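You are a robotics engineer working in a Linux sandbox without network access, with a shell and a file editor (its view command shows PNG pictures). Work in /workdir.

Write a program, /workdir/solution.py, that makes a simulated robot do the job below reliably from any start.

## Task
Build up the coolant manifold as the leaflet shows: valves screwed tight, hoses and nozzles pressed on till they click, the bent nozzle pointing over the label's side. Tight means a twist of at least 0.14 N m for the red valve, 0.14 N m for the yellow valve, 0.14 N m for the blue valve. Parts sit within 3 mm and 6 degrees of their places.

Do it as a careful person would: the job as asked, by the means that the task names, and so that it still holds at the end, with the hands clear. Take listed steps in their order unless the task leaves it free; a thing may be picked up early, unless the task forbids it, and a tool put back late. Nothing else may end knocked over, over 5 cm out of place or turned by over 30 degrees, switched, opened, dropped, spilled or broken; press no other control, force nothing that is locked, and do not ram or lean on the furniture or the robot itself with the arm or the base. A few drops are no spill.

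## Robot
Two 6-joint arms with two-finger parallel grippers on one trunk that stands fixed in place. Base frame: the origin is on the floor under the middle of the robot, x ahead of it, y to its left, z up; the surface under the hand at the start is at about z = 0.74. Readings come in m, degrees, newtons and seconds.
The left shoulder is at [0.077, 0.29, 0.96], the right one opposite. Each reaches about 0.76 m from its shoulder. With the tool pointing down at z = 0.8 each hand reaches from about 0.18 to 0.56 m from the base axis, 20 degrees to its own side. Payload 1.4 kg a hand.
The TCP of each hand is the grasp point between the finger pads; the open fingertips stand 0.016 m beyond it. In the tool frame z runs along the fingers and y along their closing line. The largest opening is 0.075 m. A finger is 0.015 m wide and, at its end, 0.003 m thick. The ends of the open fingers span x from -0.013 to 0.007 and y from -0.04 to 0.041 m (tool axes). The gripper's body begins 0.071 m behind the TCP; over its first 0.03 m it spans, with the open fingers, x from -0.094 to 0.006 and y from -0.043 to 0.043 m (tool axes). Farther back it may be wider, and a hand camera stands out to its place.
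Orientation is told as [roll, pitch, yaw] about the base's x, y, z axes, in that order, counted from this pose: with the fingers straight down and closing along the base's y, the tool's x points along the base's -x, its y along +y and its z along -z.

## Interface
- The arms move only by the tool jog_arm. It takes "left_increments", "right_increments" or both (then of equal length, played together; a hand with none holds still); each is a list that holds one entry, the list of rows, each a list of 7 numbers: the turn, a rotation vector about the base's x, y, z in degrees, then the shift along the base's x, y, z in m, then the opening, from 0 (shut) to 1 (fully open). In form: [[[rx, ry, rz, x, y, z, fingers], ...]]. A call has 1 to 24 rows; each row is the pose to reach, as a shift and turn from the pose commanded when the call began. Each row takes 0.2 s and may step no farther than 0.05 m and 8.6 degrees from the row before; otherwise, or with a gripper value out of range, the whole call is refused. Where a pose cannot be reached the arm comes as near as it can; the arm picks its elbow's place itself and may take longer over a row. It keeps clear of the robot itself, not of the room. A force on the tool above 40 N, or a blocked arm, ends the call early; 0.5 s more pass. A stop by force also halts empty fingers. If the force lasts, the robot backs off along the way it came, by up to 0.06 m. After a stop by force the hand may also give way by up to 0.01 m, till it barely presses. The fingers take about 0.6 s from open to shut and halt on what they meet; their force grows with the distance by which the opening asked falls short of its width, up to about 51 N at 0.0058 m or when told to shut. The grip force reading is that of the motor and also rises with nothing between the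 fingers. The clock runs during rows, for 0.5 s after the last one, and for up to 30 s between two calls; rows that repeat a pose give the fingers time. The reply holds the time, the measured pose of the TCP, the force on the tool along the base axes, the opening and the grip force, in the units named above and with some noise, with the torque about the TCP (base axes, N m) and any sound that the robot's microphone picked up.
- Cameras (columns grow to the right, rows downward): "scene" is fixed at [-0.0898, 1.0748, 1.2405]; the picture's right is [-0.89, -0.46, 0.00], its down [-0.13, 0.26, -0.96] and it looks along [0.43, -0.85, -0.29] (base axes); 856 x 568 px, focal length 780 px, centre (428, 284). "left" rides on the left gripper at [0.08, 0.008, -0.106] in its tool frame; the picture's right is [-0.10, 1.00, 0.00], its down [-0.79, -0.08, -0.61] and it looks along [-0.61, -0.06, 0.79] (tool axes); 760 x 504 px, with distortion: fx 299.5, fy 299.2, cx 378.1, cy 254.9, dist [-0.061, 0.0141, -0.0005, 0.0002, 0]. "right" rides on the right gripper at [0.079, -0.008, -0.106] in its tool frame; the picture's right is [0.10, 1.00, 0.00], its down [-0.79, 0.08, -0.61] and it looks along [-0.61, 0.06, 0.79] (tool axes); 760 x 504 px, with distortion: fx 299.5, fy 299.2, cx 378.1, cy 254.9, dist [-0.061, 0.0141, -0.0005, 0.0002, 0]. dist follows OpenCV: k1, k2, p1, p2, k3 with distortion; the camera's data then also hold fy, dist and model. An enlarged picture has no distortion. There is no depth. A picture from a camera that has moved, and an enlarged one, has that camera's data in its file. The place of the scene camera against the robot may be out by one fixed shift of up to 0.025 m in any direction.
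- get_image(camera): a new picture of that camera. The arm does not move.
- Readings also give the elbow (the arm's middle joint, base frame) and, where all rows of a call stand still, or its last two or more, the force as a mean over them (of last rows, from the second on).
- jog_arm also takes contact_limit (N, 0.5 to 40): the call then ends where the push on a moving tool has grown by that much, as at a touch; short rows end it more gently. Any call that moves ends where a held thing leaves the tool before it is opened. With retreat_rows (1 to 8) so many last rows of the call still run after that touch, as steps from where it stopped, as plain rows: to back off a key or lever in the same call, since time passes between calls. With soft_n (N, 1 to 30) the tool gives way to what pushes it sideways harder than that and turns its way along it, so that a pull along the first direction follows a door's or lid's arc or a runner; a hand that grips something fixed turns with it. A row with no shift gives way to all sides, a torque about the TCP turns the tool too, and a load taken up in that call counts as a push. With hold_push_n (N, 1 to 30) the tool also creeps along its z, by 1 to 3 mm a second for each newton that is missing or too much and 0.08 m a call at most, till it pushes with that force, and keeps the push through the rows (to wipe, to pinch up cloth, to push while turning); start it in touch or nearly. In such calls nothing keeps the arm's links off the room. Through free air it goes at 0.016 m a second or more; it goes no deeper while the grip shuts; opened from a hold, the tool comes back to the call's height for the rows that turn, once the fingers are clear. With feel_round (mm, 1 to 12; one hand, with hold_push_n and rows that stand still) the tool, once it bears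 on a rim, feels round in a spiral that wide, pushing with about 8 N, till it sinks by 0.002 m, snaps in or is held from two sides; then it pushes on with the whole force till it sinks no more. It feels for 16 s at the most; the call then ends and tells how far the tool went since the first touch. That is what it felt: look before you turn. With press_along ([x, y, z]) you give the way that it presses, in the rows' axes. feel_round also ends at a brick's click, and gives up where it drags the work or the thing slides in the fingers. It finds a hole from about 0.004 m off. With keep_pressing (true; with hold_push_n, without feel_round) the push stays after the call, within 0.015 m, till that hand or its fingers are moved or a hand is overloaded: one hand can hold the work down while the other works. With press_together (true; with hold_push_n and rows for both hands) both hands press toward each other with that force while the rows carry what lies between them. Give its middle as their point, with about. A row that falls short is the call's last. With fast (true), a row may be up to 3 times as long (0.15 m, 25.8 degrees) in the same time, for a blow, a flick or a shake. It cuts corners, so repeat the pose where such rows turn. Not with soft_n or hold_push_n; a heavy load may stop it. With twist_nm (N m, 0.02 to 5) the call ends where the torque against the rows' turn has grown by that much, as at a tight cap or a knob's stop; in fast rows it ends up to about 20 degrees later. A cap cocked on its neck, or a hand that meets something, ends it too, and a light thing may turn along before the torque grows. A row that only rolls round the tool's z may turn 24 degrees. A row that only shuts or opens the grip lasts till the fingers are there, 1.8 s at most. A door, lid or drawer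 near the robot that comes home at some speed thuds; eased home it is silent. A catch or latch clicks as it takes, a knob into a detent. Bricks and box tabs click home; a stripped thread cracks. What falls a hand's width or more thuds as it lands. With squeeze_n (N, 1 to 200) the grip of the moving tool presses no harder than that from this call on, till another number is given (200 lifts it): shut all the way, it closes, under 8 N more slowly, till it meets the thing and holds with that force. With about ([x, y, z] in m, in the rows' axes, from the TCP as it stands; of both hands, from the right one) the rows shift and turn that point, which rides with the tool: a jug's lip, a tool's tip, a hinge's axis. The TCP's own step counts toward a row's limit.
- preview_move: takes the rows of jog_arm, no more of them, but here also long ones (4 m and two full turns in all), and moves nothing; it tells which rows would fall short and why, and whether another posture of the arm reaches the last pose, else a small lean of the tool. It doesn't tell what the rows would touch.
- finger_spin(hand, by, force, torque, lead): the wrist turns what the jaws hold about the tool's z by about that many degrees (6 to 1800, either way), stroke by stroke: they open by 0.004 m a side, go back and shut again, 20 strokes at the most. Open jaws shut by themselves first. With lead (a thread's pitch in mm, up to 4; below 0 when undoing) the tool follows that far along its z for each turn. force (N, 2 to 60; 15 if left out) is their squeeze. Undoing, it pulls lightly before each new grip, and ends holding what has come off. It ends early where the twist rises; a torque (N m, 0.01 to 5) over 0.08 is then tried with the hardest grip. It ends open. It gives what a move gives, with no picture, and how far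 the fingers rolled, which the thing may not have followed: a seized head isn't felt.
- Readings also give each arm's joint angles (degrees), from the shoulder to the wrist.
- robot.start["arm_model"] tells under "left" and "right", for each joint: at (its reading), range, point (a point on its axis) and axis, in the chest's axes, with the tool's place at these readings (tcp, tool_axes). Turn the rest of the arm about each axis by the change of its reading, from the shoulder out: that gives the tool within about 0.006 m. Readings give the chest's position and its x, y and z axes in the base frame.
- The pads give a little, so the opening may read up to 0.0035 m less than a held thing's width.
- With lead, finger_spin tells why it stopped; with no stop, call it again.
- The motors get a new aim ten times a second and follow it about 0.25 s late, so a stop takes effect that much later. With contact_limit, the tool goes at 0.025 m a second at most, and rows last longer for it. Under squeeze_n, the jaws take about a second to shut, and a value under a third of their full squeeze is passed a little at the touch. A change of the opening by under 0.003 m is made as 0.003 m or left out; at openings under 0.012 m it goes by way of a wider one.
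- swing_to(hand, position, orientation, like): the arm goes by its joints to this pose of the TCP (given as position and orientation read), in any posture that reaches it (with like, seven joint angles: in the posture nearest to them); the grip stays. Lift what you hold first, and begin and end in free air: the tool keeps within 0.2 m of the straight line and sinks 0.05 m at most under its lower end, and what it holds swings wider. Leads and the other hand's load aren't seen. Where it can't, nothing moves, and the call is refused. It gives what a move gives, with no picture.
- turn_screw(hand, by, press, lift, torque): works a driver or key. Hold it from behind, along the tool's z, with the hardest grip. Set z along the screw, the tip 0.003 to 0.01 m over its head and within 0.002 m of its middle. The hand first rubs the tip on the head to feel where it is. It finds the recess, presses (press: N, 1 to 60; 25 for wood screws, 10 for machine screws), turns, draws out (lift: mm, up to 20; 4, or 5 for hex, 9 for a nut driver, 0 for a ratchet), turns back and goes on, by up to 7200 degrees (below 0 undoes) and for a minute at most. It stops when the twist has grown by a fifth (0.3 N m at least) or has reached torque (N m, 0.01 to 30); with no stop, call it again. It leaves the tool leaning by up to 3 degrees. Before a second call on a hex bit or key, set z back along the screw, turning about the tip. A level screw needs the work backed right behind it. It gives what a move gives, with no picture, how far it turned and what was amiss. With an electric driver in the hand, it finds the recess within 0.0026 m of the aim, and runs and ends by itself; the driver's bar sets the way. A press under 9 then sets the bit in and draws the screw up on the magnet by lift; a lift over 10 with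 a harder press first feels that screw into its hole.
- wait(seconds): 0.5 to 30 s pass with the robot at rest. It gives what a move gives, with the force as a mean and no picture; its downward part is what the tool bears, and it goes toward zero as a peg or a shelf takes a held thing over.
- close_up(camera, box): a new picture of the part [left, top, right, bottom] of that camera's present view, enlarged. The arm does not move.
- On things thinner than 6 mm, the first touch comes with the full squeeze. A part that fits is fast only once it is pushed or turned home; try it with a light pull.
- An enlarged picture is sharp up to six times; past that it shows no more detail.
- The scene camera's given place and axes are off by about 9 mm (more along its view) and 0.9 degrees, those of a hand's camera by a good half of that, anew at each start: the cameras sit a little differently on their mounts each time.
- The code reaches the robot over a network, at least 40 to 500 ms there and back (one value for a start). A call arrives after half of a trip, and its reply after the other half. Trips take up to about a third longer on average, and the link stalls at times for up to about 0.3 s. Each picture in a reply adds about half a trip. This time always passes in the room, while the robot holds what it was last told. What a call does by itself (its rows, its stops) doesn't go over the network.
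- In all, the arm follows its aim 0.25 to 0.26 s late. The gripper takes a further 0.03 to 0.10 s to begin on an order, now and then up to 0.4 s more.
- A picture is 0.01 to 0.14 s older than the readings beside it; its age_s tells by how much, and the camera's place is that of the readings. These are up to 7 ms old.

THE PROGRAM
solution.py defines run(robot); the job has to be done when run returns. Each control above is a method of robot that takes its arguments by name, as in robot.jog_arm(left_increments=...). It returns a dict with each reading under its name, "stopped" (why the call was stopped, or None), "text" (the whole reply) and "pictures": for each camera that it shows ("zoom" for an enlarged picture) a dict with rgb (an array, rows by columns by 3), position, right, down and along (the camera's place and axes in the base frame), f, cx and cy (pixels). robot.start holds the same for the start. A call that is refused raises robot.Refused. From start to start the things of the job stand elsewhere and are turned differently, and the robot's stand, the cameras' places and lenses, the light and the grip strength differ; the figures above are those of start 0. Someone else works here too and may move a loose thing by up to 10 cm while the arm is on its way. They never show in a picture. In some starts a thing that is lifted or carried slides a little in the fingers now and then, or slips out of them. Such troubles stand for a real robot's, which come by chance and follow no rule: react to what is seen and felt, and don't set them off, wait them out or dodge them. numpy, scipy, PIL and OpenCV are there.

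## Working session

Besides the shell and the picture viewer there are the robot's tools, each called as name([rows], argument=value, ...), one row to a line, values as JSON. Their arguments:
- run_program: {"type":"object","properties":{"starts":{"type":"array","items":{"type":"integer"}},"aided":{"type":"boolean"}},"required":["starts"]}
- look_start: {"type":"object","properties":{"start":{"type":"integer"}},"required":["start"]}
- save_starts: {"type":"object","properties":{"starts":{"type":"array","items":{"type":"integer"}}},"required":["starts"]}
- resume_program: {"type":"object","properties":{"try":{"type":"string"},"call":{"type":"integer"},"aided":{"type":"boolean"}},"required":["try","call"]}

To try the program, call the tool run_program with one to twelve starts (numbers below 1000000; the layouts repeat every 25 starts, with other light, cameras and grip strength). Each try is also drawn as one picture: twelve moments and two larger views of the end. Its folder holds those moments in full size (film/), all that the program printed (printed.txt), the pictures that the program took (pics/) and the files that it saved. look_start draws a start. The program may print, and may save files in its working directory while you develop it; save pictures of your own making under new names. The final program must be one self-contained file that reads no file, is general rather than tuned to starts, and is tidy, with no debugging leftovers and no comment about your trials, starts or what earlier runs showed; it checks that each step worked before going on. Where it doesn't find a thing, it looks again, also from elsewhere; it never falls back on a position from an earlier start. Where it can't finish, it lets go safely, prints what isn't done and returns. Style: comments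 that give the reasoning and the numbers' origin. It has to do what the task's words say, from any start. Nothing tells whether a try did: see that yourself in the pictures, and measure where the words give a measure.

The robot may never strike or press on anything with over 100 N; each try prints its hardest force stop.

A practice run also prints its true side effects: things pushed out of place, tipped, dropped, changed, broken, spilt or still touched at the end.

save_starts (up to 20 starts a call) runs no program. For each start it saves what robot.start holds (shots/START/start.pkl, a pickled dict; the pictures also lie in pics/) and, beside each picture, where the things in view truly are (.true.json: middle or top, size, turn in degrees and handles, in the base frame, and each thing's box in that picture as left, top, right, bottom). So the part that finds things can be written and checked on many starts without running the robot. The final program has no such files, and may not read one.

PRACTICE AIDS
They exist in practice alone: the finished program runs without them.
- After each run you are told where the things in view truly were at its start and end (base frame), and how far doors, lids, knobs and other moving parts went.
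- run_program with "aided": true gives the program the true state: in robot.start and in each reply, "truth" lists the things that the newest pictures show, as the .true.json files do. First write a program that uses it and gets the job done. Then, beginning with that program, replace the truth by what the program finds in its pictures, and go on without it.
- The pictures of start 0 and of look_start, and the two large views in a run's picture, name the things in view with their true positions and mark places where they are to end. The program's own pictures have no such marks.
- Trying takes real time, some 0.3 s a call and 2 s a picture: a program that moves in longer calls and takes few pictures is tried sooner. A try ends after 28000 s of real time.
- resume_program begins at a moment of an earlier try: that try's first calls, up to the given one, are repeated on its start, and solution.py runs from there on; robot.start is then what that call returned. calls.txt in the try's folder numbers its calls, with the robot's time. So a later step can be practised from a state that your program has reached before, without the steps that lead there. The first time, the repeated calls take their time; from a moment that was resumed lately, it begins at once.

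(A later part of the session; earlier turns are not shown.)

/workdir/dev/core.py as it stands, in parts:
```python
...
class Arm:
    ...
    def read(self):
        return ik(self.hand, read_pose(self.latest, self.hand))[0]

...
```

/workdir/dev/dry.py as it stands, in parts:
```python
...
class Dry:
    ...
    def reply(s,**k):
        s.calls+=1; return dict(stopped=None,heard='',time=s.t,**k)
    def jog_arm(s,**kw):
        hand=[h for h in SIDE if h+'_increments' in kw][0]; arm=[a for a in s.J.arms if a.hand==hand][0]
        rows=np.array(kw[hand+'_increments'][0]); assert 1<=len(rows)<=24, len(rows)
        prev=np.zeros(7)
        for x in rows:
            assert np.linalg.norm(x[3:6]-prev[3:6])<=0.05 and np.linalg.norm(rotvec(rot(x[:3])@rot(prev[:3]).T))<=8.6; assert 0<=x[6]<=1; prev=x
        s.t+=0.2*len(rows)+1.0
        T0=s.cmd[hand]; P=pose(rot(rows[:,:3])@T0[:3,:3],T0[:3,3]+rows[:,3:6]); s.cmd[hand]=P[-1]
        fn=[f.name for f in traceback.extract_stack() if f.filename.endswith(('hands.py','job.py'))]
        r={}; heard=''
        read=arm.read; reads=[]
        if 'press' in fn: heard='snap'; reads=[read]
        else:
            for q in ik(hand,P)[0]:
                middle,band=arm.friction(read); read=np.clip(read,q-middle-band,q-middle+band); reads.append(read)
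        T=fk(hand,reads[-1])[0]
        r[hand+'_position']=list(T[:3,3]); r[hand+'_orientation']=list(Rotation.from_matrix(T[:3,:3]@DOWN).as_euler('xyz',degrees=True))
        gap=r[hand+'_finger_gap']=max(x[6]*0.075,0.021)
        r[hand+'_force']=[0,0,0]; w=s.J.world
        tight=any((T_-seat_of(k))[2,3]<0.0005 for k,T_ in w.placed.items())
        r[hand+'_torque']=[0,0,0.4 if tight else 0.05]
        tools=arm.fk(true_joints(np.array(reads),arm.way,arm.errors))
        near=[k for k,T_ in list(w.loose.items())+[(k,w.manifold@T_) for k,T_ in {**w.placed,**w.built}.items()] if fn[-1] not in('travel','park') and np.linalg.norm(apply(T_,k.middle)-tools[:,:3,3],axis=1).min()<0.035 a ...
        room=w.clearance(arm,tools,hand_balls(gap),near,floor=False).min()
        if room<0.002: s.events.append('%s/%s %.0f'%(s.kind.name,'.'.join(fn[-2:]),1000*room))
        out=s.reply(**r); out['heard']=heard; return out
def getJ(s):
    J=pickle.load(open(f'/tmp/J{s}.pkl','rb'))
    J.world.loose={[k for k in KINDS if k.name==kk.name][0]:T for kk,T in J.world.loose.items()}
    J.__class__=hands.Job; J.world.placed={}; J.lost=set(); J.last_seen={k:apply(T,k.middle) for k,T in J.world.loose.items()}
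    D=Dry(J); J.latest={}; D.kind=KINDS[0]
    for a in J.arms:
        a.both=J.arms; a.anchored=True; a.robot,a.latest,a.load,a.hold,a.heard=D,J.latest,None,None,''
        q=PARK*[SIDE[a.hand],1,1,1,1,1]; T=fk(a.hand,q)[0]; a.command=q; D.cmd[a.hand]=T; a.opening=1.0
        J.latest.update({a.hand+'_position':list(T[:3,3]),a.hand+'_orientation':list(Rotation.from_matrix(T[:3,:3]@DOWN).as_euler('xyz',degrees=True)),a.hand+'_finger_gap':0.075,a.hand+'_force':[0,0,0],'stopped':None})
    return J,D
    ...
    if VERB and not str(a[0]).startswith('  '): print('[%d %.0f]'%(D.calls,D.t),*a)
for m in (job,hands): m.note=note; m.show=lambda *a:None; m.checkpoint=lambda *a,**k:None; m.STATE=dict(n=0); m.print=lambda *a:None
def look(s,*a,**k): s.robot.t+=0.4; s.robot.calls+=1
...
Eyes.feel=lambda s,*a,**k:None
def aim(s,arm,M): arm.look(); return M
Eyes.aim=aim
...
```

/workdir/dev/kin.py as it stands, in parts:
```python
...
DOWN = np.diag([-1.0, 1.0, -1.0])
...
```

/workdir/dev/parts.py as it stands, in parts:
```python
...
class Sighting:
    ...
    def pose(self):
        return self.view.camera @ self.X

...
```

```bash
cd /workdir/dev; cat parts.py; cat calib.py
```

```text
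from calib import *
#BEGIN
class Kind:
    """A part: its shape, and how it lies on a level top (tilt of its axis, turns about it, height of its middle)."""

    def __init__(self, name, body, colour, length, tilt, height, rolls=(0,)):
        self.name, self.body, self.colour, self.length = name, body, colour, length / 1000
        self.family = name.split()[1]
        self.round = self.family != 'nozzle' or colour == 'red'
        self.points = np.vstack([points for points, _ in body])
        self.middle = np.array([0, 0, self.length / 2])
        self.tilt, self.rolls = tilt, rolls
        self.rests = [pose(rot([0, 0, heading]) @ rot([0, tilt, 0]) @ rot([0, 0, roll]), [0, 0, TABLE + height / 1000])
                      @ pose(p=-self.middle) for heading in range(0, 360, 12) for roll in rolls]
        if self.family != 'valve':
            self.rests += [pose(rot([0, 0, heading]), [0, 0, TABLE + (0.012 if self.family == 'hose' else 0)])
                           for heading in range(0, 1 if self.round else 360, 20)]


VALVES = [Kind(colour + ' valve', valve(colour), colour, 61, 97, 13) for colour in COLOURS]
HOSES = [Kind(name + ' hose', hose(links), 'grey', 27.5 + 16 * links, 90, 11)
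         for name, links in (('long', 4), ('short', 2), ('medium', 3))]
NOZZLES = [Kind('jet nozzle', nozzle('red'), 'red', 45, 104, 8), Kind('fan nozzle', nozzle('yellow'), 'yellow', 43, 104, 9),
           Kind('bent nozzle', nozzle('blue'), 'blue', 38, 100, 9.5, (105, -105))]
KINDS = VALVES + HOSES + NOZZLES
MANIFOLD = RINGS + [(block([-19.5, 19.5], [-105, 105], [0, BLOCK_TOP]), None), (block([-23.5, 23.5], [-129, 129], [0, 3]), None),
                    (block([-8, 8], [-113, -105], [6, 22]), None)]


def evidence(view, colour):
    """How much each pixel looks like this colour of part; hoses are told from paper and steel by being dark."""
    if colour != 'grey':
        return view.map(colour)
    if 'hose' not in view.maps:
        bench = np.median(view.smooth[::4, ::4, 1][view.map('bench')[::4, ::4] > 0.5].tolist() or [120])
        view.maps['hose'] = view.map('grey') * ramp(view.smooth[..., 1] / bench, 1.3, 1.05).astype(np.float32)
    return view.maps['hose']


class Patch:
    """The surroundings of one spot, as a camera aimed straight at it would show them, at 1.25 mm a pixel."""

    def __init__(self, view, spot, hidden, half=64):
        self.view, self.spot = view, spot
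        self.axes = Rotation.align_vectors([unit(spot)], [UP])[0].as_matrix()
        self.f, self.half = np.linalg.norm(spot) / 0.00125, half
        grid = np.stack(np.meshgrid(*[np.arange(-half, half + 1)] * 2), -1)
        self.uv = view.project(self.ray(grid + half))
        self.seen = (view.inside(self.uv) & (sample(hidden, self.uv) == 0)).astype(np.float32)
        self.maps = {}

    def ray(self, uv):
        return np.concatenate([(uv - self.half) / self.f, np.ones_like(uv[..., :1])], -1) @ self.axes.T

    def project(self, P):
        P = P @ self.axes
        return P[..., :2] / P[..., 2:] * self.f + self.half

    def gain(self, colour):
        """+1 where a pixel has the colour, -1 where it has not, 0 where it is hidden."""
        if colour not in self.maps:
            self.maps[colour] = (2 * sample(evidence(self.view, colour), self.uv) - 1) * self.seen
        return self.maps[colour]

    def stencils(self, body, X):
        masks = {}
        for points, colour in sorted(body, key=lambda piece: -apply(X, piece[0].mean(0))[2]):
            uv = self.project(apply(X, points))
            for other in masks.values():
                draw(other, uv, 0)
            draw(masks.setdefault(colour or 'brass', np.zeros(self.seen.shape, np.uint8)), uv)
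        return masks

    def match(self, body, X, reach):
        """Slide the body's silhouette across the line of sight to where it covers most of its colours."""
        masks = self.stencils(body, X)
        x, y, w, h = cv2.boundingRect(sum(masks.values()))
        if not w:
            return -np.inf, X
        score = sum(cv2.matchTemplate(np.pad(self.gain(colour), reach)[y:y + h + 2 * reach, x:x + w + 2 * reach],
                                      mask[y:y + h, x:x + w].astype(np.float32), cv2.TM_CCORR) for colour, mask in masks.items())
        _, best, _, at = cv2.minMaxLoc(score)
        return best, shifted(X, self.axes[:, :2] @ (np.array(at) - reach) * 0.00125)

    def slide(self, kind, T, reach):
        """The same for a part at T in the base frame, which stays at its height."""
        C = self.view.camera
        score, X = self.match(kind.body, inv(C) @ T, reach)
        middle = apply(X, kind.middle)
        scale = (apply(T, kind.middle)[2] - C[2, 3]) / min(C[2, :3] @ middle, -0.001)
        return score, shifted(X, middle * (np.clip(scale, 0.8, 1.25) - 1))

    def spill(self, kind, X):
        """Pixels of the part's colour from 2 to 6 mm outside its silhouette: many where it is a piece of something larger."""
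        whole = sum(self.stencils(kind.body, X).values())
        return (self.gain(kind.colour)[grown(whole, 5) > grown(whole, 2)] > 0).sum()

    def judge(self, body, X):
        """Pixels explained, their share of the visible silhouette, and the share of the silhouette that is visible."""
        masks = self.stencils(body, X)
        score = sum((self.gain(colour) * mask).sum() for colour, mask in masks.items())
        whole = sum(masks.values())
        seen = (whole * self.seen).sum()
        return score, score / max(seen, 1), seen / max(whole.sum(), 1)


class Sighting:
    def __init__(self, kind, view, X, covariance, edges, score, cover, visible):
        self.kind, self.view, self.X, self.covariance = kind, view, X, covariance
        self.edges, self.score, self.cover, self.visible = edges, score, cover, visible
        self.merit = score * (0.25 + edges)
        self.good = min(cover, edges) > (0.55 if visible > 0.5 else 0.68) and visible > 0.25

    @property
    def pose(self):
        return self.view.camera @ self.X

    @property
    def middle(self):
        return apply(self.pose, self.kind.middle)

    def compare(self, views):
        """Add up what this reading explains in all these pictures, near ones counting most; it may be 4 mm off in each."""
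        pose_, total, weights = self.pose, 0.0, 1.0
        for view, hidden in views:
            X = inv(view.camera) @ pose_
            middle = apply(X, self.kind.middle)
            if middle[2] > 0.1 and view.inside(view.project(middle), 5):
                patch = Patch(view, middle, hidden, 48)
                score, X = patch.match(self.kind.body, X, 4)
                weight = min(1, 0.35 / middle[2]) ** 2
                total += weight * max(0, score - 1.5 * patch.spill(self.kind, X))
                weights += weight * patch.judge(self.kind.body, X)[2]
        self.support = total / weights * ramp(self.edges, 0.4, 1.0) * (1 + 0.3 * self.visible)

    def covered_by(self, other):
        """Whether the other part, if it is there, accounts for the pixels that this reading comes from."""
        X = inv(self.view.camera) @ other.pose
        if np.linalg.norm(np.cross(apply(X, other.kind.middle), unit(apply(self.X, self.kind.middle)))) > 0.07:
            return False
        own = silhouette(self.view, self.kind.body, self.X)
        return (own & grown(silhouette(self.view, other.kind.body, X), 4)).sum() > 0.45 * own.sum()


def refine(kind, view, X, hidden, degrees=8, metres=0.005, first=4.0):
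    """Fit the part's outline, starting from X, which is known to these degrees and metres in the base's axes."""
    middle = apply(X, kind.middle)
    axes = np.kron(np.eye(2), (view.camera @ X)[:3, :3])
    prior = axes.T @ spread(degrees, metres) @ axes
    if kind.round:
        prior[2], prior[:, 2], prior[2, 2] = 0, 0, 1e-8
    per_mm = view.f[0] / middle[2] / 1000
    reaches = [max(3, round(mm * per_mm)) for mm in first * np.array([1, 1, 0.6, 0.4, 0.25, 0.1, 0])]
    centred = pose(p=kind.middle)
    X, covariance, edges = fit([(view, hidden)], placed(kind.body, inv(centred)), X @ centred, prior, reaches)
    X = X @ inv(centred)
    return Sighting(kind, view, X, covariance, edges, *Patch(view, middle, hidden).judge(kind.body, X))


def identify(view, uv, kinds, hidden):
    """Those of these kinds of part, lying or standing, that best explain what the picture shows round this pixel."""
    C = view.camera
    patch = Patch(view, apply(inv(C), view.onto(uv, TABLE + 0.011)), hidden)
    sightings = []
    for kind in kinds:
        tries = []
        for rest in kind.rests:
            middle = apply(rest, kind.middle)
            tries.append(patch.slide(kind, shifted(rest, view.onto(uv, middle[2]) - middle), 20))
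        tries.sort(key=lambda entry: -entry[0])
        taken = []
        for score, X in tries:
            same = [X[:3, 2] @ Y[:3, 2] > 0.85 and (kind.round or X[:3, 0] @ Y[:3, 0] > 0.7) for Y in taken]
            if score > max(80, 0.7 * tries[0][0]) and len(taken) < 3 and not any(same):
                taken.append(X)
        sightings += [refine(kind, view, X, hidden) for X in taken]
    best = max([seen.merit for seen in sightings], default=0)
    return [seen for seen in sightings if seen.merit > 0.55 * best and seen.cover > 0.4 and seen.edges > 0.45]


def on_seat(view, hidden, kind, poses):
    """The reading, if there is one, that the part stands at one of these poses."""
    X = [inv(view.camera) @ T for T in poses]
    if not X or not view.inside(view.project(apply(X[0], kind.middle)), 10):
        return []
    patch = Patch(view, apply(X[0], kind.middle), hidden)
    X = max((patch.match(kind.body, start, 4) for start in X), key=lambda tried: tried[0])[1]
    seen = refine(kind, view, X, hidden, degrees=[4, 4, 10], metres=0.003)
    return [seen] if seen.cover > 0.4 and seen.edges > 0.45 else []


def grown(mask, pixels):
    return cv2.dilate(mask, cv2.getStructuringElement(cv2.MORPH_ELLIPSE, (2 * round(pixels) + 1,) * 2))


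def spots(view, colour, hidden):
    """Pixels in the middle of part-sized patches of this colour that border on the bench."""
    C = view.camera
    per_mm = view.f[0] / np.linalg.norm(view.onto(view.size / 2, TABLE) - C[:3, 3]) / 1000
    mask = ((evidence(view, colour) > 0.5) & (hidden == 0)).astype(np.uint8)
    mask = cv2.morphologyEx(mask, cv2.MORPH_OPEN, np.ones((max(3, round(3 * per_mm)),) * 2, np.uint8))
    count, labels, stats, centres = cv2.connectedComponentsWithStats(mask)
    found = []
    for k in np.nonzero(stats[1:, 4] > 40)[0] + 1:
        P = view.onto(centres[k], TABLE + 0.011)
        scale = view.f[0] / apply(inv(C), P)[2] / 1000
        if 150 < stats[k, 4] / scale ** 2 < 6000 and np.linalg.norm(P - C[:3, 3]) < 0.6:
            own = (labels == k).astype(np.uint8)
            rim = (grown(own, 5 * scale) > grown(own, 2 * scale)) & (hidden == 0)
            if rim.any() and view.map('bench')[rim].mean() > 0.3:
                found.append(centres[k])
    return found


def find_parts(views, kinds, seats=None):
    """The poses of these kinds of part in (view, hidden pixels) pairs. One picture can't tell a standing hose from
    one that lies pointing away, so every reading of every picture is held against all the other pictures."""
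    found = {}
    for colour in sorted({kind.colour for kind in kinds}):
        alike = [kind for kind in kinds if kind.colour == colour]
        sightings = [seen for view, hidden in views for uv in spots(view, colour, hidden) for seen in identify(view, uv, alike, hidden)]
        for (view, hidden), kind in itertools.product(views, alike):
            sightings += on_seat(view, hidden, kind, (seats or {}).get(kind, []))
        for seen in sightings:
            seen.compare(views)
        sightings.sort(key=lambda seen: -seen.support)
        best = 0, {}
        for order in itertools.permutations(alike):
            chosen = {}
            for kind in order:
                for seen in sightings:
                    if seen.kind is kind and seen.support > 0 and not any(
                            seen.covered_by(other) or other.covered_by(seen) for other in chosen.values()):
                        chosen[kind] = seen
                        break
            best = max(best, (sum(seen.support for seen in chosen.values()), chosen), key=lambda entry: entry[0])
        found.update(best[1])
    return found
from core import *
#BEGIN
def blobs(view, colour, least):
    count, _, stats, centres = cv2.connectedComponentsWithStats((view.map(colour) > 0.5).astype(np.uint8))
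    return [(centres[k], stats[k, 4]) for k in range(1, count) if stats[k, 4] >= least]


def ring_guesses(view):
    """Poses of the manifold in the camera's frame, from pairs of spots that may be two of its rings."""
    C = view.camera
    spots = {colour: [(C[:3, :3] @ view.ray(uv), area) for uv, area in blobs(view, colour, 60)] for colour in COLOURS}
    found = []
    for one, other in itertools.combinations(COLOURS, 2):
        for (a, area_a), (b, area_b), slope in itertools.product(spots[one], spots[other], (-0.15, -0.07, 0, 0.07, 0.15)):
            normal = np.array([0, slope, 1])
            if max(a @ normal, b @ normal) > -0.1:
                continue
            A, B = -a / (a @ normal), -b / (b @ normal)
            scale = (PORTS[one] - PORTS[other])[1] / np.linalg.norm(A - B)
            areas = np.array([area_a / (a @ normal) ** 2, area_b / (b @ normal) ** 2]) * (scale / view.f[0]) ** 2
            along = unit(A - B)
            up = unit(UP - along * along[2])
            M = pose(np.stack([np.cross(along, up), along, up], 1), C[:3, 3] + scale * A - along * PORTS[one][1] - 0.036 * up)
            if 3e-4 < areas.min() and areas.max() < 2.5e-3 and abs(M[2, 3] - TABLE) < 0.06:
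                X = inv(C) @ M
                match = [sample(view.map(colour), view.project(apply(X, 0.85 * points[32:64] + 0.15 * PORTS[colour]))[None]).mean()
                         for points, colour in RINGS]
                found.append((min(match) + sum(match), X))
    return [X for match, X in sorted(found, key=lambda entry: -entry[0])[:3] if match > 2.2]


def spread(degrees, metres):
    return np.diag(np.r_[np.radians(np.broadcast_to(degrees, 3)), np.broadcast_to(metres, 3)] ** 2)


def find_rings(view):
    for X in ring_guesses(view):
        X, covariance, share = fit([(view, view.hidden)], RINGS, X, spread(8, 0.02), (12, 8, 6, 4, 3, 3, 3))
        if share > 0.75:
            return X, covariance
    return None


def find_tips(views):
    view = views[0]
    X = inv(view.arm.read_mount)
    bright = np.sort([v.rgb.sum(2) for v in views], 0)[-2]
    bright = cv2.resize(bright, None, fx=4, fy=4, interpolation=cv2.INTER_CUBIC)
    tips = []
    for side in (-1, 1):
        u, v = np.round(4 * view.project(apply(X, [-0.01, side * (view.gap / 2 + 0.004), -0.025]))).astype(int)
        tip = np.round(4 * view.project(apply(X, APEX * [1, side, 1] + [0, side * view.gap / 2, 0]))).astype(int)
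        dark, light = np.median(bright[v - 8:v + 8, u - 8:u + 8]), np.percentile(bright[tip[1] - 160:tip[1], tip[0] - 120:tip[0] + 120], 15)
        labels = cv2.connectedComponents((bright < (dark + light) / 2).astype(np.uint8))[1]
        rows, columns = np.nonzero(labels[:, tip[0] - 120:tip[0] + 120] == labels[v, u])
        if not len(rows) or abs(rows.min() - tip[1]) > 120:
            return None
        tips.append([columns[rows < rows.min() + 6].mean() + tip[0] - 120 + 0.5, rows.min()])
    return np.array(tips) / 4 - 0.5


def departures(X0, X):
    D = inv(X0) @ X
    return np.concatenate([Rotation.from_matrix(D[:, :3, :3]).as_rotvec(), D[:, :3, 3]], 1)


class Calibration:
    def __init__(self, arms):
        self.arms, self.place = arms, None
        self.sightings = {arm: [] for arm in arms}

    @staticmethod
    def pose_of(place):
        return pose(rot([0, 0, place[2]]), [place[0] / 1000, place[1] / 1000, TABLE])

    @property
    def manifold(self):
        return self.pose_of(self.place)

    def add(self, view, X, covariance):
        weight = np.linalg.cholesky(inv(covariance + spread([0.2, 1.0, 0.2], 0.0007)))
        self.sightings[view.arm].append((view.read, view.way, X, weight))
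        if self.place is None:
            M = view.camera @ X
            self.place = np.r_[M[:2, 3] * 1000, np.degrees(np.arctan2(M[1, 0], M[0, 0]))]
        self.solve()

    def misfit(self, arm, place, errors, robust=None):
        parts = [errors / ERROR_SPREAD]
        mount = true_mount(arm.read_mount, errors)
        if arm.tips is not None:
            tips = [APEX * [1, side, 1] + [0, side * 0.0375, 0] for side in (-1, 1)]
            parts.append((arm.lens.project(apply(inv(mount), tips)) - arm.tips).ravel() / 0.7)
        if self.sightings[arm]:
            read, way, X, weight = (np.array(column) for column in zip(*self.sightings[arm]))
            expected = inv(true_tool(arm.hand, true_joints(read, way, errors), errors) @ mount) @ self.pose_of(place)
            parts.append(np.einsum('nij,ni->nj', weight, departures(X, expected)).ravel())
        return np.concatenate(parts)

    def solve(self):
        for scale in (30, 8, 3, 3):
            H, g = 1e-6 * np.eye(33), np.zeros(33)
            for n, arm in enumerate(self.arms):
                x = np.r_[self.place, arm.errors]
                r = self.misfit(arm, x[:3], x[3:])
                J = np.stack([(self.misfit(arm, y[:3], y[3:]) - r) / 0.01 for y in x + 0.01 * np.eye(18)], 1)
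                w = 1 / (1 + (r / scale) ** 2)
                count = 6 * len(self.sightings[arm])
                if count:
                    w[-count:] /= np.repeat(1 + ((r[-count:].reshape(-1, 6) ** 2).sum(1) / (3 * scale) ** 2) ** 2, 6)
                index = np.r_[0:3, 3 + 15 * n:18 + 15 * n]
                H[np.ix_(index, index)] += (J.T * w) @ J
                g[index] += (J.T * w) @ r
            step = np.linalg.solve(H, g)
            self.place = self.place - step[:3]
            for n, arm in enumerate(self.arms):
                arm.errors = arm.errors - step[3 + 15 * n:18 + 15 * n]


SURVEY = [((0.25, 0.40, 0.97), 10, 0), ((0.44, 0.38, 1.00), 5, 16), ((0.54, 0.30, 1.02), 0, 30),
          ((0.50, 0.07, 1.01), -15, 31), ((0.40, 0.06, 0.97), -10, 14), ((0.28, 0.08, 0.96), -25, 0)]
```

```bash
cd /workdir/dev; cat vis.py; cat mk.py b.sh both.sh
```

```text
from kin import *
#BEGIN
def ramp(x, zero, one):
    return np.clip((x - zero) / (one - zero), 0.0, 1.0)


def chroma(rgb):
    logs = np.log(rgb + 4.0)
    return logs[..., 0] - logs[..., 1], logs[..., 2] - logs[..., 1]


def likeness(rgb, colour, cast):
    u, v = chroma(rgb)
    u, v = u - cast[0], v - cast[1]
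    hue, strength = np.degrees(np.arctan2(v, u)), np.hypot(u, v)
    green = -(0.86 * u + 0.51 * v)
    if colour == 'red':
        return ramp(hue, -40, -28) * ramp(hue, 30, 15) * ramp(strength, 0.2, 0.5)
    if colour == 'yellow':
        return ramp(hue, -115, -100) * ramp(hue, -58, -68) * ramp(strength, 0.35, 0.7)
    if colour == 'brass':
        return ramp(hue, -115, -100) * ramp(hue, -40, -52) * ramp(strength, 0.35, 0.7)
    if colour == 'blue':
        return ramp(hue, 85, 105) * ramp(hue, 170, 150) * ramp(strength, 0.15, 0.35)
    if colour == 'wood':
        return ramp(hue, -76, -68) * ramp(hue, -28, -38) * ramp(strength, 0.15, 0.3) * ramp(strength, 1.3, 1.0)
    if colour == 'bench':
        return ramp(green, 0.09, 0.16) * ramp(np.abs(0.51 * u - 0.86 * v), 0.22, 0.12)
    if colour == 'grey':
        return ramp(green, 0.18, 0.10) * ramp(strength, 0.28, 0.16)
    return np.ones_like(u)


def colour_cast(rgb):
    smooth = cv2.blur(rgb.astype(np.float32), (3, 3))[::2, ::2]
    u, v = chroma(smooth)
    green = (u < -0.08) & (u > -0.45) & (v < -0.03) & (v > -0.4) & (smooth[..., 1] > 70)
    return np.array([np.median(u[green]) + 0.2, np.median(v[green]) + 0.12])


class Picture:
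    def __init__(self, data, cast):
        self.rgb = data['rgb'].astype(np.float32)
        self.smooth = cv2.GaussianBlur(self.rgb, (0, 0), 0.7)
        self.size = np.array(self.rgb.shape[1::-1])
        self.f = np.array([data['f'], data.get('fy', data['f'])])
        self.centre = np.array([data['cx'], data['cy']]) - 0.5
        self.dist = data.get('dist')
        self.cast = cast
        self.maps = {}

    def project(self, P):
        xy = P[..., :2] / np.maximum(P[..., 2:], 0.005)
        if self.dist is not None:
            k1, k2, p1, p2, _ = self.dist
            x, y = xy[..., 0], xy[..., 1]
            r2 = np.minimum(x * x + y * y, 3.0)
            s = 1 + k1 * r2 + k2 * r2 * r2
            xy = np.stack([x * s + 2 * p1 * x * y + p2 * (r2 + 2 * x * x),
                           y * s + 2 * p2 * x * y + p1 * (r2 + 2 * y * y)], -1)
        return xy * self.f + self.centre

    def ray(self, uv):
        uv = np.asarray(uv, float)
        xy = (uv - self.centre) / self.f
        for _ in range(6):
            P = np.concatenate([xy, np.ones_like(xy[..., :1])], -1)
            xy = xy + (uv - self.project(P)) / self.f
        return P

    def inside(self, uv, border=0):
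        return ((uv >= border) & (uv <= self.size - 1 - border)).all(-1)

    def map(self, colour):
        if colour not in self.maps:
            self.maps[colour] = likeness(self.smooth, colour, self.cast).astype(np.float32)
        return self.maps[colour]


def sample(image, uv):
    uv = uv.astype(np.float32)
    return cv2.remap(image, uv[..., 0], uv[..., 1], cv2.INTER_LINEAR, borderMode=cv2.BORDER_REPLICATE)


def lathe(profile_mm, n=32):
    a = np.arange(n) * 2 * np.pi / n
    z, r = np.array(profile_mm, float).T / 1000
    r = r[:, None] * (1 + (1 - np.cos(np.pi / n)) * 2 / 3)
    return np.stack(np.broadcast_arrays(r * np.cos(a), r * np.sin(a), z[:, None]), -1).reshape(-1, 3)


def block(x, y, z):
    return np.array([[a, b, c] for a in x for b in y for c in z], float) / 1000


def placed(body, T):
    return [(apply(T, points), colour) for points, colour in body]


def draw(mask, uv, value=1):
    hull = cv2.convexHull(np.clip(uv, -4000, 4000).astype(np.float32))
    cv2.fillConvexPoly(mask, np.round(hull * 8).astype(np.int32), value, shift=3)


def silhouette(picture, body, X):
    mask = np.zeros(picture.rgb.shape[:2], np.uint8)
    for points, _ in body:
        P = apply(X, points)
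        P = P[P[:, 2] > 0.01]
        if len(P) > 3:
            draw(mask, picture.project(P))
    return mask


def outline(picture, body, X, hidden=None, count=260):
    rims = []
    mask = silhouette(picture, [piece for piece in body if piece[1] != 'metal'], X)
    for points, colour in body:
        P = apply(X, points)
        if colour is None or P[:, 2].min() < 0.02:
            continue
        order = cv2.convexHull((P[:, :2] / P[:, 2:]).astype(np.float32), returnPoints=False).ravel()
        ring = points[np.append(order, order[0])]
        run = np.append(0, np.cumsum(np.linalg.norm(np.diff(picture.project(apply(X, ring)), axis=0), axis=1)))
        rims.append((ring, run, colour))
    spacing = max(2.0, min(8.0, sum(run[-1] for _, run, _ in rims) / count))
    found = [np.zeros((0, 3)), np.zeros((0, 2)), np.zeros(0, 'U6')]
    for ring, run, colour in rims:
        at = np.arange(0.5 * spacing, run[-1], spacing)[:, None] + [0, -1, 1]
        P = np.stack([np.interp(at, run, ring[:, k], period=run[-1]) for k in range(3)], -1)
        uv = picture.project(apply(X, P.reshape(-1, 3))).reshape(-1, 3, 2)
        along = unit(uv[:, 2] - uv[:, 1] + 1e-9)
        normal = np.stack([along[:, 1], -along[:, 0]], -1)
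        keep = picture.inside(uv[:, 0], 4)
        x, y = np.clip(np.round(uv[:, 0] + 2.2 * normal), 0, picture.size - 1).astype(int).T
        keep &= mask[y, x] == 0
        if hidden is not None:
            keep &= hidden[y, x] == 0
        found = [np.concatenate(pair) for pair in zip(found, (P[keep, 0], normal[keep], np.full(keep.sum(), colour, 'U6')))]
    return found


def find_edges(picture, uv, normal, colours, reach, per_mm):
    deep = int(np.clip(2 * per_mm, 3, 20))
    steps = np.arange(-reach - deep - 1, reach + deep + 2)
    line = uv[:, None] + steps[:, None] * normal[:, None]
    along = normal[:, None, ::-1] * [1, -1]
    rgb = sum(sample(picture.smooth, line + k * along) for k in (-1, 0, 1)) / 3
    root = np.sqrt(rgb + 10)
    slope = np.linalg.norm(np.roll(root, -1, 1) - np.roll(root, 1, 1), axis=2)
    same = np.zeros(line.shape[:2])
    for colour in set(colours):
        same[colours == colour] = likeness(rgb[colours == colour], colour, picture.cast)

    def at(values, offset):
        return values[:, deep + 1 + offset:][:, :2 * reach + 1]

    def most(values, offsets):
        return np.maximum.reduce([at(values, k) for k in offsets])

    before, here, after = at(slope, -1), at(slope, 0), at(slope, 1)
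    sharp = np.maximum(here - np.minimum(at(slope, -3), at(slope, 3)), 0)
    coloured = (np.minimum(here / 1.2, 1 + here / 20) * (0.03 + most(same, range(-deep, -1)))
                * (1 - 0.93 * at(same, 3)))
    plain = (np.minimum(sharp / 0.5, 1 + sharp / 20) * (0.25 + 0.75 * most(same, range(-deep, -1)))
             * (1 - 0.5 * at(same, 3)))
    if deep > 5:
        plain *= 1 - 0.6 * ramp(most(slope, range(4, deep * 2 // 3 + 1)), 0.3, 0.7)
    score = np.where(np.isin(colours, ('grey', 'metal'))[:, None], plain, coloured)
    score *= (here >= before) & (here >= after) & (here > 0.2)
    offsets = np.arange(-reach, reach + 1)
    score *= np.exp(-0.75 * (offsets / reach) ** 2)
    best = score.argmax(1)
    rows = np.arange(len(best))
    a, b, c = before[rows, best], here[rows, best], after[rows, best]
    shift = offsets[best] + np.clip(0.5 * (a - c) / np.minimum(a - 2 * b + c, -1e-6), -0.5, 0.5)
    return shift, np.minimum(score[rows, best] * 2.5, 1.0)


def nudge(X, step):
    return X @ pose(Rotation.from_rotvec(step[:3]).as_matrix(), step[3:])


def departure(X0, X):
    D = inv(X0) @ X
    return np.r_[Rotation.from_matrix(D[:3, :3]).as_rotvec(), D[:3, 3]]


def edge_terms(picture, body, X, hidden, reach):
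    points, normal, colours = outline(picture, body, X, hidden)
    if not len(points):
        return np.zeros((0, 6)), np.zeros(0), np.zeros(0)
    uv = picture.project(apply(X, points))
    per_mm = picture.f[0] / np.median(apply(X, points)[:, 2]) / 1000
    shift, weight = find_edges(picture, uv, normal, colours, reach, per_mm)
    motions = [np.cross(axis, points) for axis in np.eye(3)] + list(np.eye(3))
    J = np.stack([((picture.project(apply(X, points + 1e-6 * m)) - uv) * normal).sum(1) / 1e-6 for m in motions], 1)
    return J, shift, weight


def fit(views, body, X, spread, reaches=(12, 8, 5, 3, 3, 3), X0=None):
    X0 = X if X0 is None else X0
    prior = inv(spread)
    for reach in reaches:
        J, shift, weight = (np.concatenate(t) for t in zip(*[edge_terms(p, body, X, h, reach) for p, h in views]))
        step, off = np.zeros(6), departure(X0, X)
        for scale in (reach, reach / 2, max(reach / 4, 0.7), max(reach / 6, 0.6)):
            w = weight / (1 + ((shift - J @ step) / scale) ** 2) ** 2 / max(2.0, reach / 2) ** 2
            H = (J.T * w) @ J + prior
            step = np.linalg.solve(H, (J.T * w) @ shift - prior @ off)
        X = nudge(X, step)
    good = (np.abs(shift - J @ step) < 1.3) & (weight > 0.3)
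    return X, inv(H), good.sum() / max(len(good), 20)
#END
def camera_pose(p):
    R=np.array([p['right'],p['down'],p['along']]).T; u,_,v=np.linalg.svd(R)
    return pose(u@v,p['position'])
def overlay(picture,body,X,hidden=None,img=None,reach=3):
    img=picture.rgb.astype('u1').copy() if img is None else img
    P,n,c=outline(picture,body,X,hidden)
    if not len(P): return img
    uv=picture.project(apply(X,P)); s,w=find_edges(picture,uv,n,c,reach,picture.f[0]/np.median(apply(X,P)[:,2])/1000)
    for a,b,ww in zip(uv,s,w): cv2.circle(img,tuple(np.round(a*8).astype(int)),10,(0,255,255) if abs(b)<1.3 and ww>.3 else (255,0,255),-1,shift=3)
    return img
import sys
out=''
for f in sys.argv[1:]:
    s=open('/workdir/dev/'+f+'.py').read()
    if '#BEGIN' in s: s=s[s.index('#BEGIN')+6:]
    if '#STOP' in s: s=s[:s.index('#STOP')]
    out+=s+'\n'
open('/workdir/solution.py','w').write(out)
#!/bin/bash
python3 /workdir/dev/mk.py kin vis shapes core calib parts world plan job hands dbg "$@" && python3 -m py_compile /workdir/solution.py && echo built
#!/bin/bash
export OMP_NUM_THREADS=1 OPENBLAS_NUM_THREADS=1
(python3 $1 0 1 2 3 4 5 6 7 8 9 10 11 12 > /tmp/a.txt 2>&1 &  python3 $1 13 14 15 16 17 18 19 20 21 22 23 24 > /tmp/b.txt 2>&1; wait); cat /tmp/a.txt /tmp/b.txt | cut -c1-${2:-260}
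```

```bash
cd /workdir/dev; python3 - <<'E'
s=open('dry.py').read()
s=s.replace("return dict(stopped=None,heard='',time=s.t,**k)","return dict(stopped=None,heard='',text='',time=s.t,**k)")
s=s.replace("a.robot,a.latest,a.load,a.hold,a.heard=D,J.latest,None,None,''","a.robot,a.latest,a.load,a.hold,a.clicked=D,J.latest,None,None,False")
s=s.replace("for m in (job,hands): m.note=note;","core.lag=lambda *a:None\nfor m in (job,hands,core): m.note=note;")
s=s.replace("def aim(s,arm,M): arm.look(); return M","def aim(s,arm,M,apart=True): arm.look(); return M")
s=s.replace("    def jog_arm(s,**kw):","    def swing_to(s,hand,position,orientation,like):\n        s.cmd[hand]=pose(Rotation.from_euler('xyz',orientation,degrees=True).as_matrix()@DOWN,position); s.t+=1; return s.reply()\n    def jog_arm(s,**kw):")
s=s.replace("J.latest.update({a.hand+'_position'","J.latest.update({a.hand+'_joint angles':[0]*7,a.hand+'_position'")
open('dry.py','w').write(s)
E
ls /tmp/J*.pkl | wc -l; nproc; timeout 500 python3 dry.py 0 3 | cut -c1-900; ./b.sh y1
```

```text
25
2
L0 ok cpu 22 sim 1021 calls 478 lays 5 above 8 early [] risky [] trouble [] touch ['jet nozzle/put.go -0', 'jet nozzle/put.let_stand -1']
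L3 ok cpu 23 sim 1049 calls 491 lays 5 above 9 early ['fan nozzle'] risky [('red valve', np.float64(12.8))] trouble [] touch ['bent nozzle/advance.press_from_above 0', 'bent nozzle/advance.press_from_above 2', 'bent nozzle/press_from_above.let_stand 0', 'jet nozzle/put.go 1', 'jet nozzle/put.let_stand 0']
built
```

```bash
cd /workdir/dev; nohup ./both.sh dry.py 900 > /tmp/dry.txt 2>&1 &
echo started
```

```text
started
```

run_program(starts=[0,3,5,11])

```text
start 0: the program ran to its end; ended at 1941 s after 1044 calls; force stops 0; side effects: coolant nozzle0 is still touched; picture: runs/044_start0/film.png
truly, at the start (base frame, m): red valve middle [0.535, 0.257, 0.753], turned -179.0 degrees; long jointed hose middle [0.586, -0.301, 0.798], turned -105.0 degrees; jet nozzle middle [0.587, 0.022, 0.748], turned -7.0 degrees; yellow valve middle [0.597, 0.369, 0.753], turned -52.0 degrees; short jointed hose middle [0.407, -0.34, 0.751], turned -60.0 degrees; fan nozzle middle [0.288, -0.251, 0.749], turned -90.0 degrees; blue valve middle [0.565, 0.169, 0.753], turned 63.0 degrees; medium jointed hose middle [0.43, -0.017, 0.751], turned -55.0 degrees; bent nozzle middle [0.586, -0.052, 0.749], turned 165.0 degrees; valve block middle [0.47, 0.33, 0.748], turned -90.0 degrees; hose board middle [0.602, -0.243, 0.751], turned -105.0 degrees
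truly, at the end (base frame, m): red valve middle [0.48, 0.145, 0.804], turned 105.0 degrees; long jointed hose middle [0.48, 0.145, 0.868], turned -35.0 degrees; jet nozzle middle [0.344, -0.477, 0.985], turned 171.0 degrees; yellow valve middle [0.48, 0.07, 0.804], turned 148.0 degrees; short jointed hose middle [0.48, 0.07, 0.852], turned -127.0 degrees; fan nozzle middle [0.288, -0.251, 0.749], turned -90.0 degrees; blue valve middle [0.48, -0.005, 0.804], turned -174.0 degrees; medium jointed hose middle [0.48, -0.005, 0.86], turned -168.0 degrees; bent nozzle middle [0.586, -0.052, 0.749], turned 165.0 degrees; scrap tray middle [0.46, 0.56, 0.754], turned -90.0 degrees; valve block middle [0.47, 0.33, 0.748], turned -90.0 degrees; cone head middle [0.44, 0.72, 0.784], turned -90.0 degrees; hose board middle [0.6, -0.245, 0.751], turned -106.0 degrees
long hose: the long hose is not where it was
long hose: the long hose is not where it was
jet nozzle: the jet nozzle does not go onto its seat
jet nozzle: the jet nozzle does not go onto its seat
jet nozzle: the jet nozzle does not go onto its seat
jet nozzle: the jet nozzle does not go onto its seat
jet nozzle: the jet nozzle does not go onto its seat

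start 3: the program ran to its end; ended at 1507 s after 910 calls; force stops 0; side effects: none; picture: runs/044_start3/film.png
truly, at the start (base frame, m): red valve middle [0.386, 0.175, 0.753], turned 60.0 degrees; long jointed hose middle [0.593, -0.269, 0.798], turned -65.0 degrees; jet nozzle middle [0.573, -0.077, 0.748], turned 151.0 degrees; yellow valve middle [0.329, 0.341, 0.753], turned -129.0 degrees; short jointed hose middle [0.426, -0.325, 0.751], turned 59.0 degrees; fan nozzle middle [0.545, 0.035, 0.749], turned -101.0 degrees; blue valve middle [0.541, 0.398, 0.753], turned -77.0 degrees; medium jointed hose middle [0.413, -0.005, 0.751], turned -130.0 degrees; bent nozzle middle [0.34, 0.089, 0.749], turned 79.0 degrees; valve block middle [0.47, 0.33, 0.748], turned -90.0 degrees; hose board middle [0.567, -0.215, 0.751], turned -65.0 degrees; leaflet middle [0.734, 0.146, 0.873], turned -85.0 degrees; scrap tray middle [0.46, 0.56, 0.754], turned -90.0 degrees
truly, at the end (base frame, m): red valve middle [0.48, 0.145, 0.804], turned -4.0 degrees; long jointed hose middle [0.48, 0.145, 0.868], turned -5.0 degrees; jet nozzle middle [0.313, -0.356, 0.749], turned -34.0 degrees; yellow valve middle [0.48, 0.07, 0.804], turned 160.0 degrees; short jointed hose middle [0.48, 0.07, 0.852], turned -153.0 degrees; fan nozzle middle [0.307, -0.042, 0.749], turned 140.0 degrees; blue valve middle [0.48, -0.005, 0.804], turned 84.0 degrees; medium jointed hose middle [0.48, -0.005, 0.86], turned 122.0 degrees; bent nozzle middle [0.34, 0.089, 0.749], turned 79.0 degrees; scrap tray middle [0.46, 0.56, 0.754], turned -90.0 degrees; valve block middle [0.47, 0.33, 0.748], turned -90.0 degrees; cone head middle [0.44, 0.72, 0.784], turned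 -90.0 degrees; rusty bearing middle [0.54, 0.73, 0.746], turned -90.0 degrees
red valve: the red valve is not in the fingers
blue valve: the blue valve is not in the fingers
blue valve: the blue valve is not in the fingers
jet nozzle: the jet nozzle does not go onto its seat
jet nozzle: the jet nozzle does not go onto its seat
jet nozzle: the jet nozzle does not go onto its seat
jet nozzle: the jet nozzle does not go onto its seat
jet nozzle: the jet nozzle is not in the fingers

start 5: the program ran to its end; ended at 1657 s after 931 calls; force stops 0; side effects: coolant nozzle0 is still touched; picture: runs/044_start5/film.png
truly, at the start (base frame, m): red valve middle [0.386, 0.048, 0.753], turned 46.0 degrees; long jointed hose middle [0.6, -0.399, 0.798], turned -86.0 degrees; jet nozzle middle [0.555, -0.189, 0.748], turned -36.0 degrees; yellow valve middle [0.381, 0.184, 0.753], turned 40.0 degrees; short jointed hose middle [0.493, -0.278, 0.751], turned 45.0 degrees; fan nozzle middle [0.7, -0.328, 0.749], turned 162.0 degrees; blue valve middle [0.384, -0.068, 0.753], turned 169.0 degrees; medium jointed hose middle [0.558, -0.461, 0.751], turned 9.0 degrees; bent nozzle middle [0.595, -0.103, 0.749], turned 169.0 degrees; valve block middle [0.47, 0.18, 0.748], turned -90.0 degrees
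truly, at the end (base frame, m): red valve middle [0.48, -0.005, 0.804], turned 124.0 degrees; long jointed hose middle [0.48, -0.005, 0.868], turned -107.0 degrees; jet nozzle middle [0.283, 0.477, 0.996], turned -25.0 degrees; yellow valve middle [0.48, -0.08, 0.804], turned -174.0 degrees; short jointed hose middle [0.48, -0.08, 0.852], turned -159.0 degrees; fan nozzle middle [0.7, -0.328, 0.749], turned 162.0 degrees; blue valve middle [0.48, -0.155, 0.804], turned 127.0 degrees; medium jointed hose middle [0.48, -0.155, 0.86], turned -135.0 degrees; bent nozzle middle [0.595, -0.103, 0.749], turned 169.0 degrees; cone head middle [0.44, 0.57, 0.784], turned -90.0 degrees; scrap tray middle [0.46, 0.41, 0.754], turned -90.0 degrees; hose board middle [0.594, -0.338, 0.751], turned -87.0 degrees; valve block middle [0.47, 0.18, 0.748], turned -90.0 degrees
medium hose: the medium hose is not in the fingers
jet nozzle: the jet nozzle does not go onto its seat
jet nozzle: the jet nozzle does not go onto its seat
jet nozzle: the jet nozzle is not in the fingers
jet nozzle: the jet nozzle does not go onto its seat
jet nozzle: the jet nozzle is not in the fingers
jet nozzle: the jet nozzle does not go onto its seat

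start 11: the program ran to its end; ended at 1546 s after 999 calls; force stops 0; side effects: none; picture: runs/044_start11/film.png
truly, at the start (base frame, m): red valve middle [0.402, 0.259, 0.753], turned 76.0 degrees; long jointed hose middle [0.56, -0.505, 0.798], turned -58.0 degrees; jet nozzle middle [0.42, -0.053, 0.748], turned 58.0 degrees; yellow valve middle [0.559, 0.09, 0.753], turned -78.0 degrees; short jointed hose middle [0.364, -0.287, 0.751], turned 119.0 degrees; fan nozzle middle [0.276, -0.499, 0.749], turned 144.0 degrees; blue valve middle [0.62, 0.157, 0.753], turned 64.0 degrees; medium jointed hose middle [0.557, -0.264, 0.751], turned 159.0 degrees; bent nozzle middle [0.363, -0.192, 0.749], turned 76.0 degrees; valve block middle [0.47, 0.13, 0.748], turned -90.0 degrees; hose board middle [0.528, -0.454, 0.751], turned -58.0 degrees; scrap tray middle [0.46, 0.36, 0.754], turned -90.0 degrees
truly, at the end (base frame, m): red valve middle [0.48, -0.055, 0.804], turned 106.0 degrees; long jointed hose middle [0.48, -0.055, 0.868], turned 22.0 degrees; jet nozzle middle [0.303, 0.0, 0.748], turned 8.0 degrees; yellow valve middle [0.48, -0.13, 0.804], turned 162.0 degrees; short jointed hose middle [0.48, -0.13, 0.852], turned -162.0 degrees; fan nozzle middle [0.276, -0.499, 0.749], turned 144.0 degrees; blue valve middle [0.48, -0.205, 0.804], turned 153.0 degrees; medium jointed hose middle [0.48, -0.205, 0.86], turned -149.0 degrees; bent nozzle middle [0.363, -0.192, 0.749], turned 76.0 degrees; scrap tray middle [0.46, 0.36, 0.754], turned -90.0 degrees; hose board middle [0.527, -0.454, 0.751], turned -58.0 degrees
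long hose: the long hose is not where it was
long hose: the long hose is not where it was
jet nozzle: the jet nozzle does not go onto its seat
jet nozzle: the jet nozzle does not go onto its seat
jet nozzle: the jet nozzle does not go onto its seat
jet nozzle: the jet nozzle does not go onto its seat
jet nozzle: the jet nozzle does not go onto its seat
```

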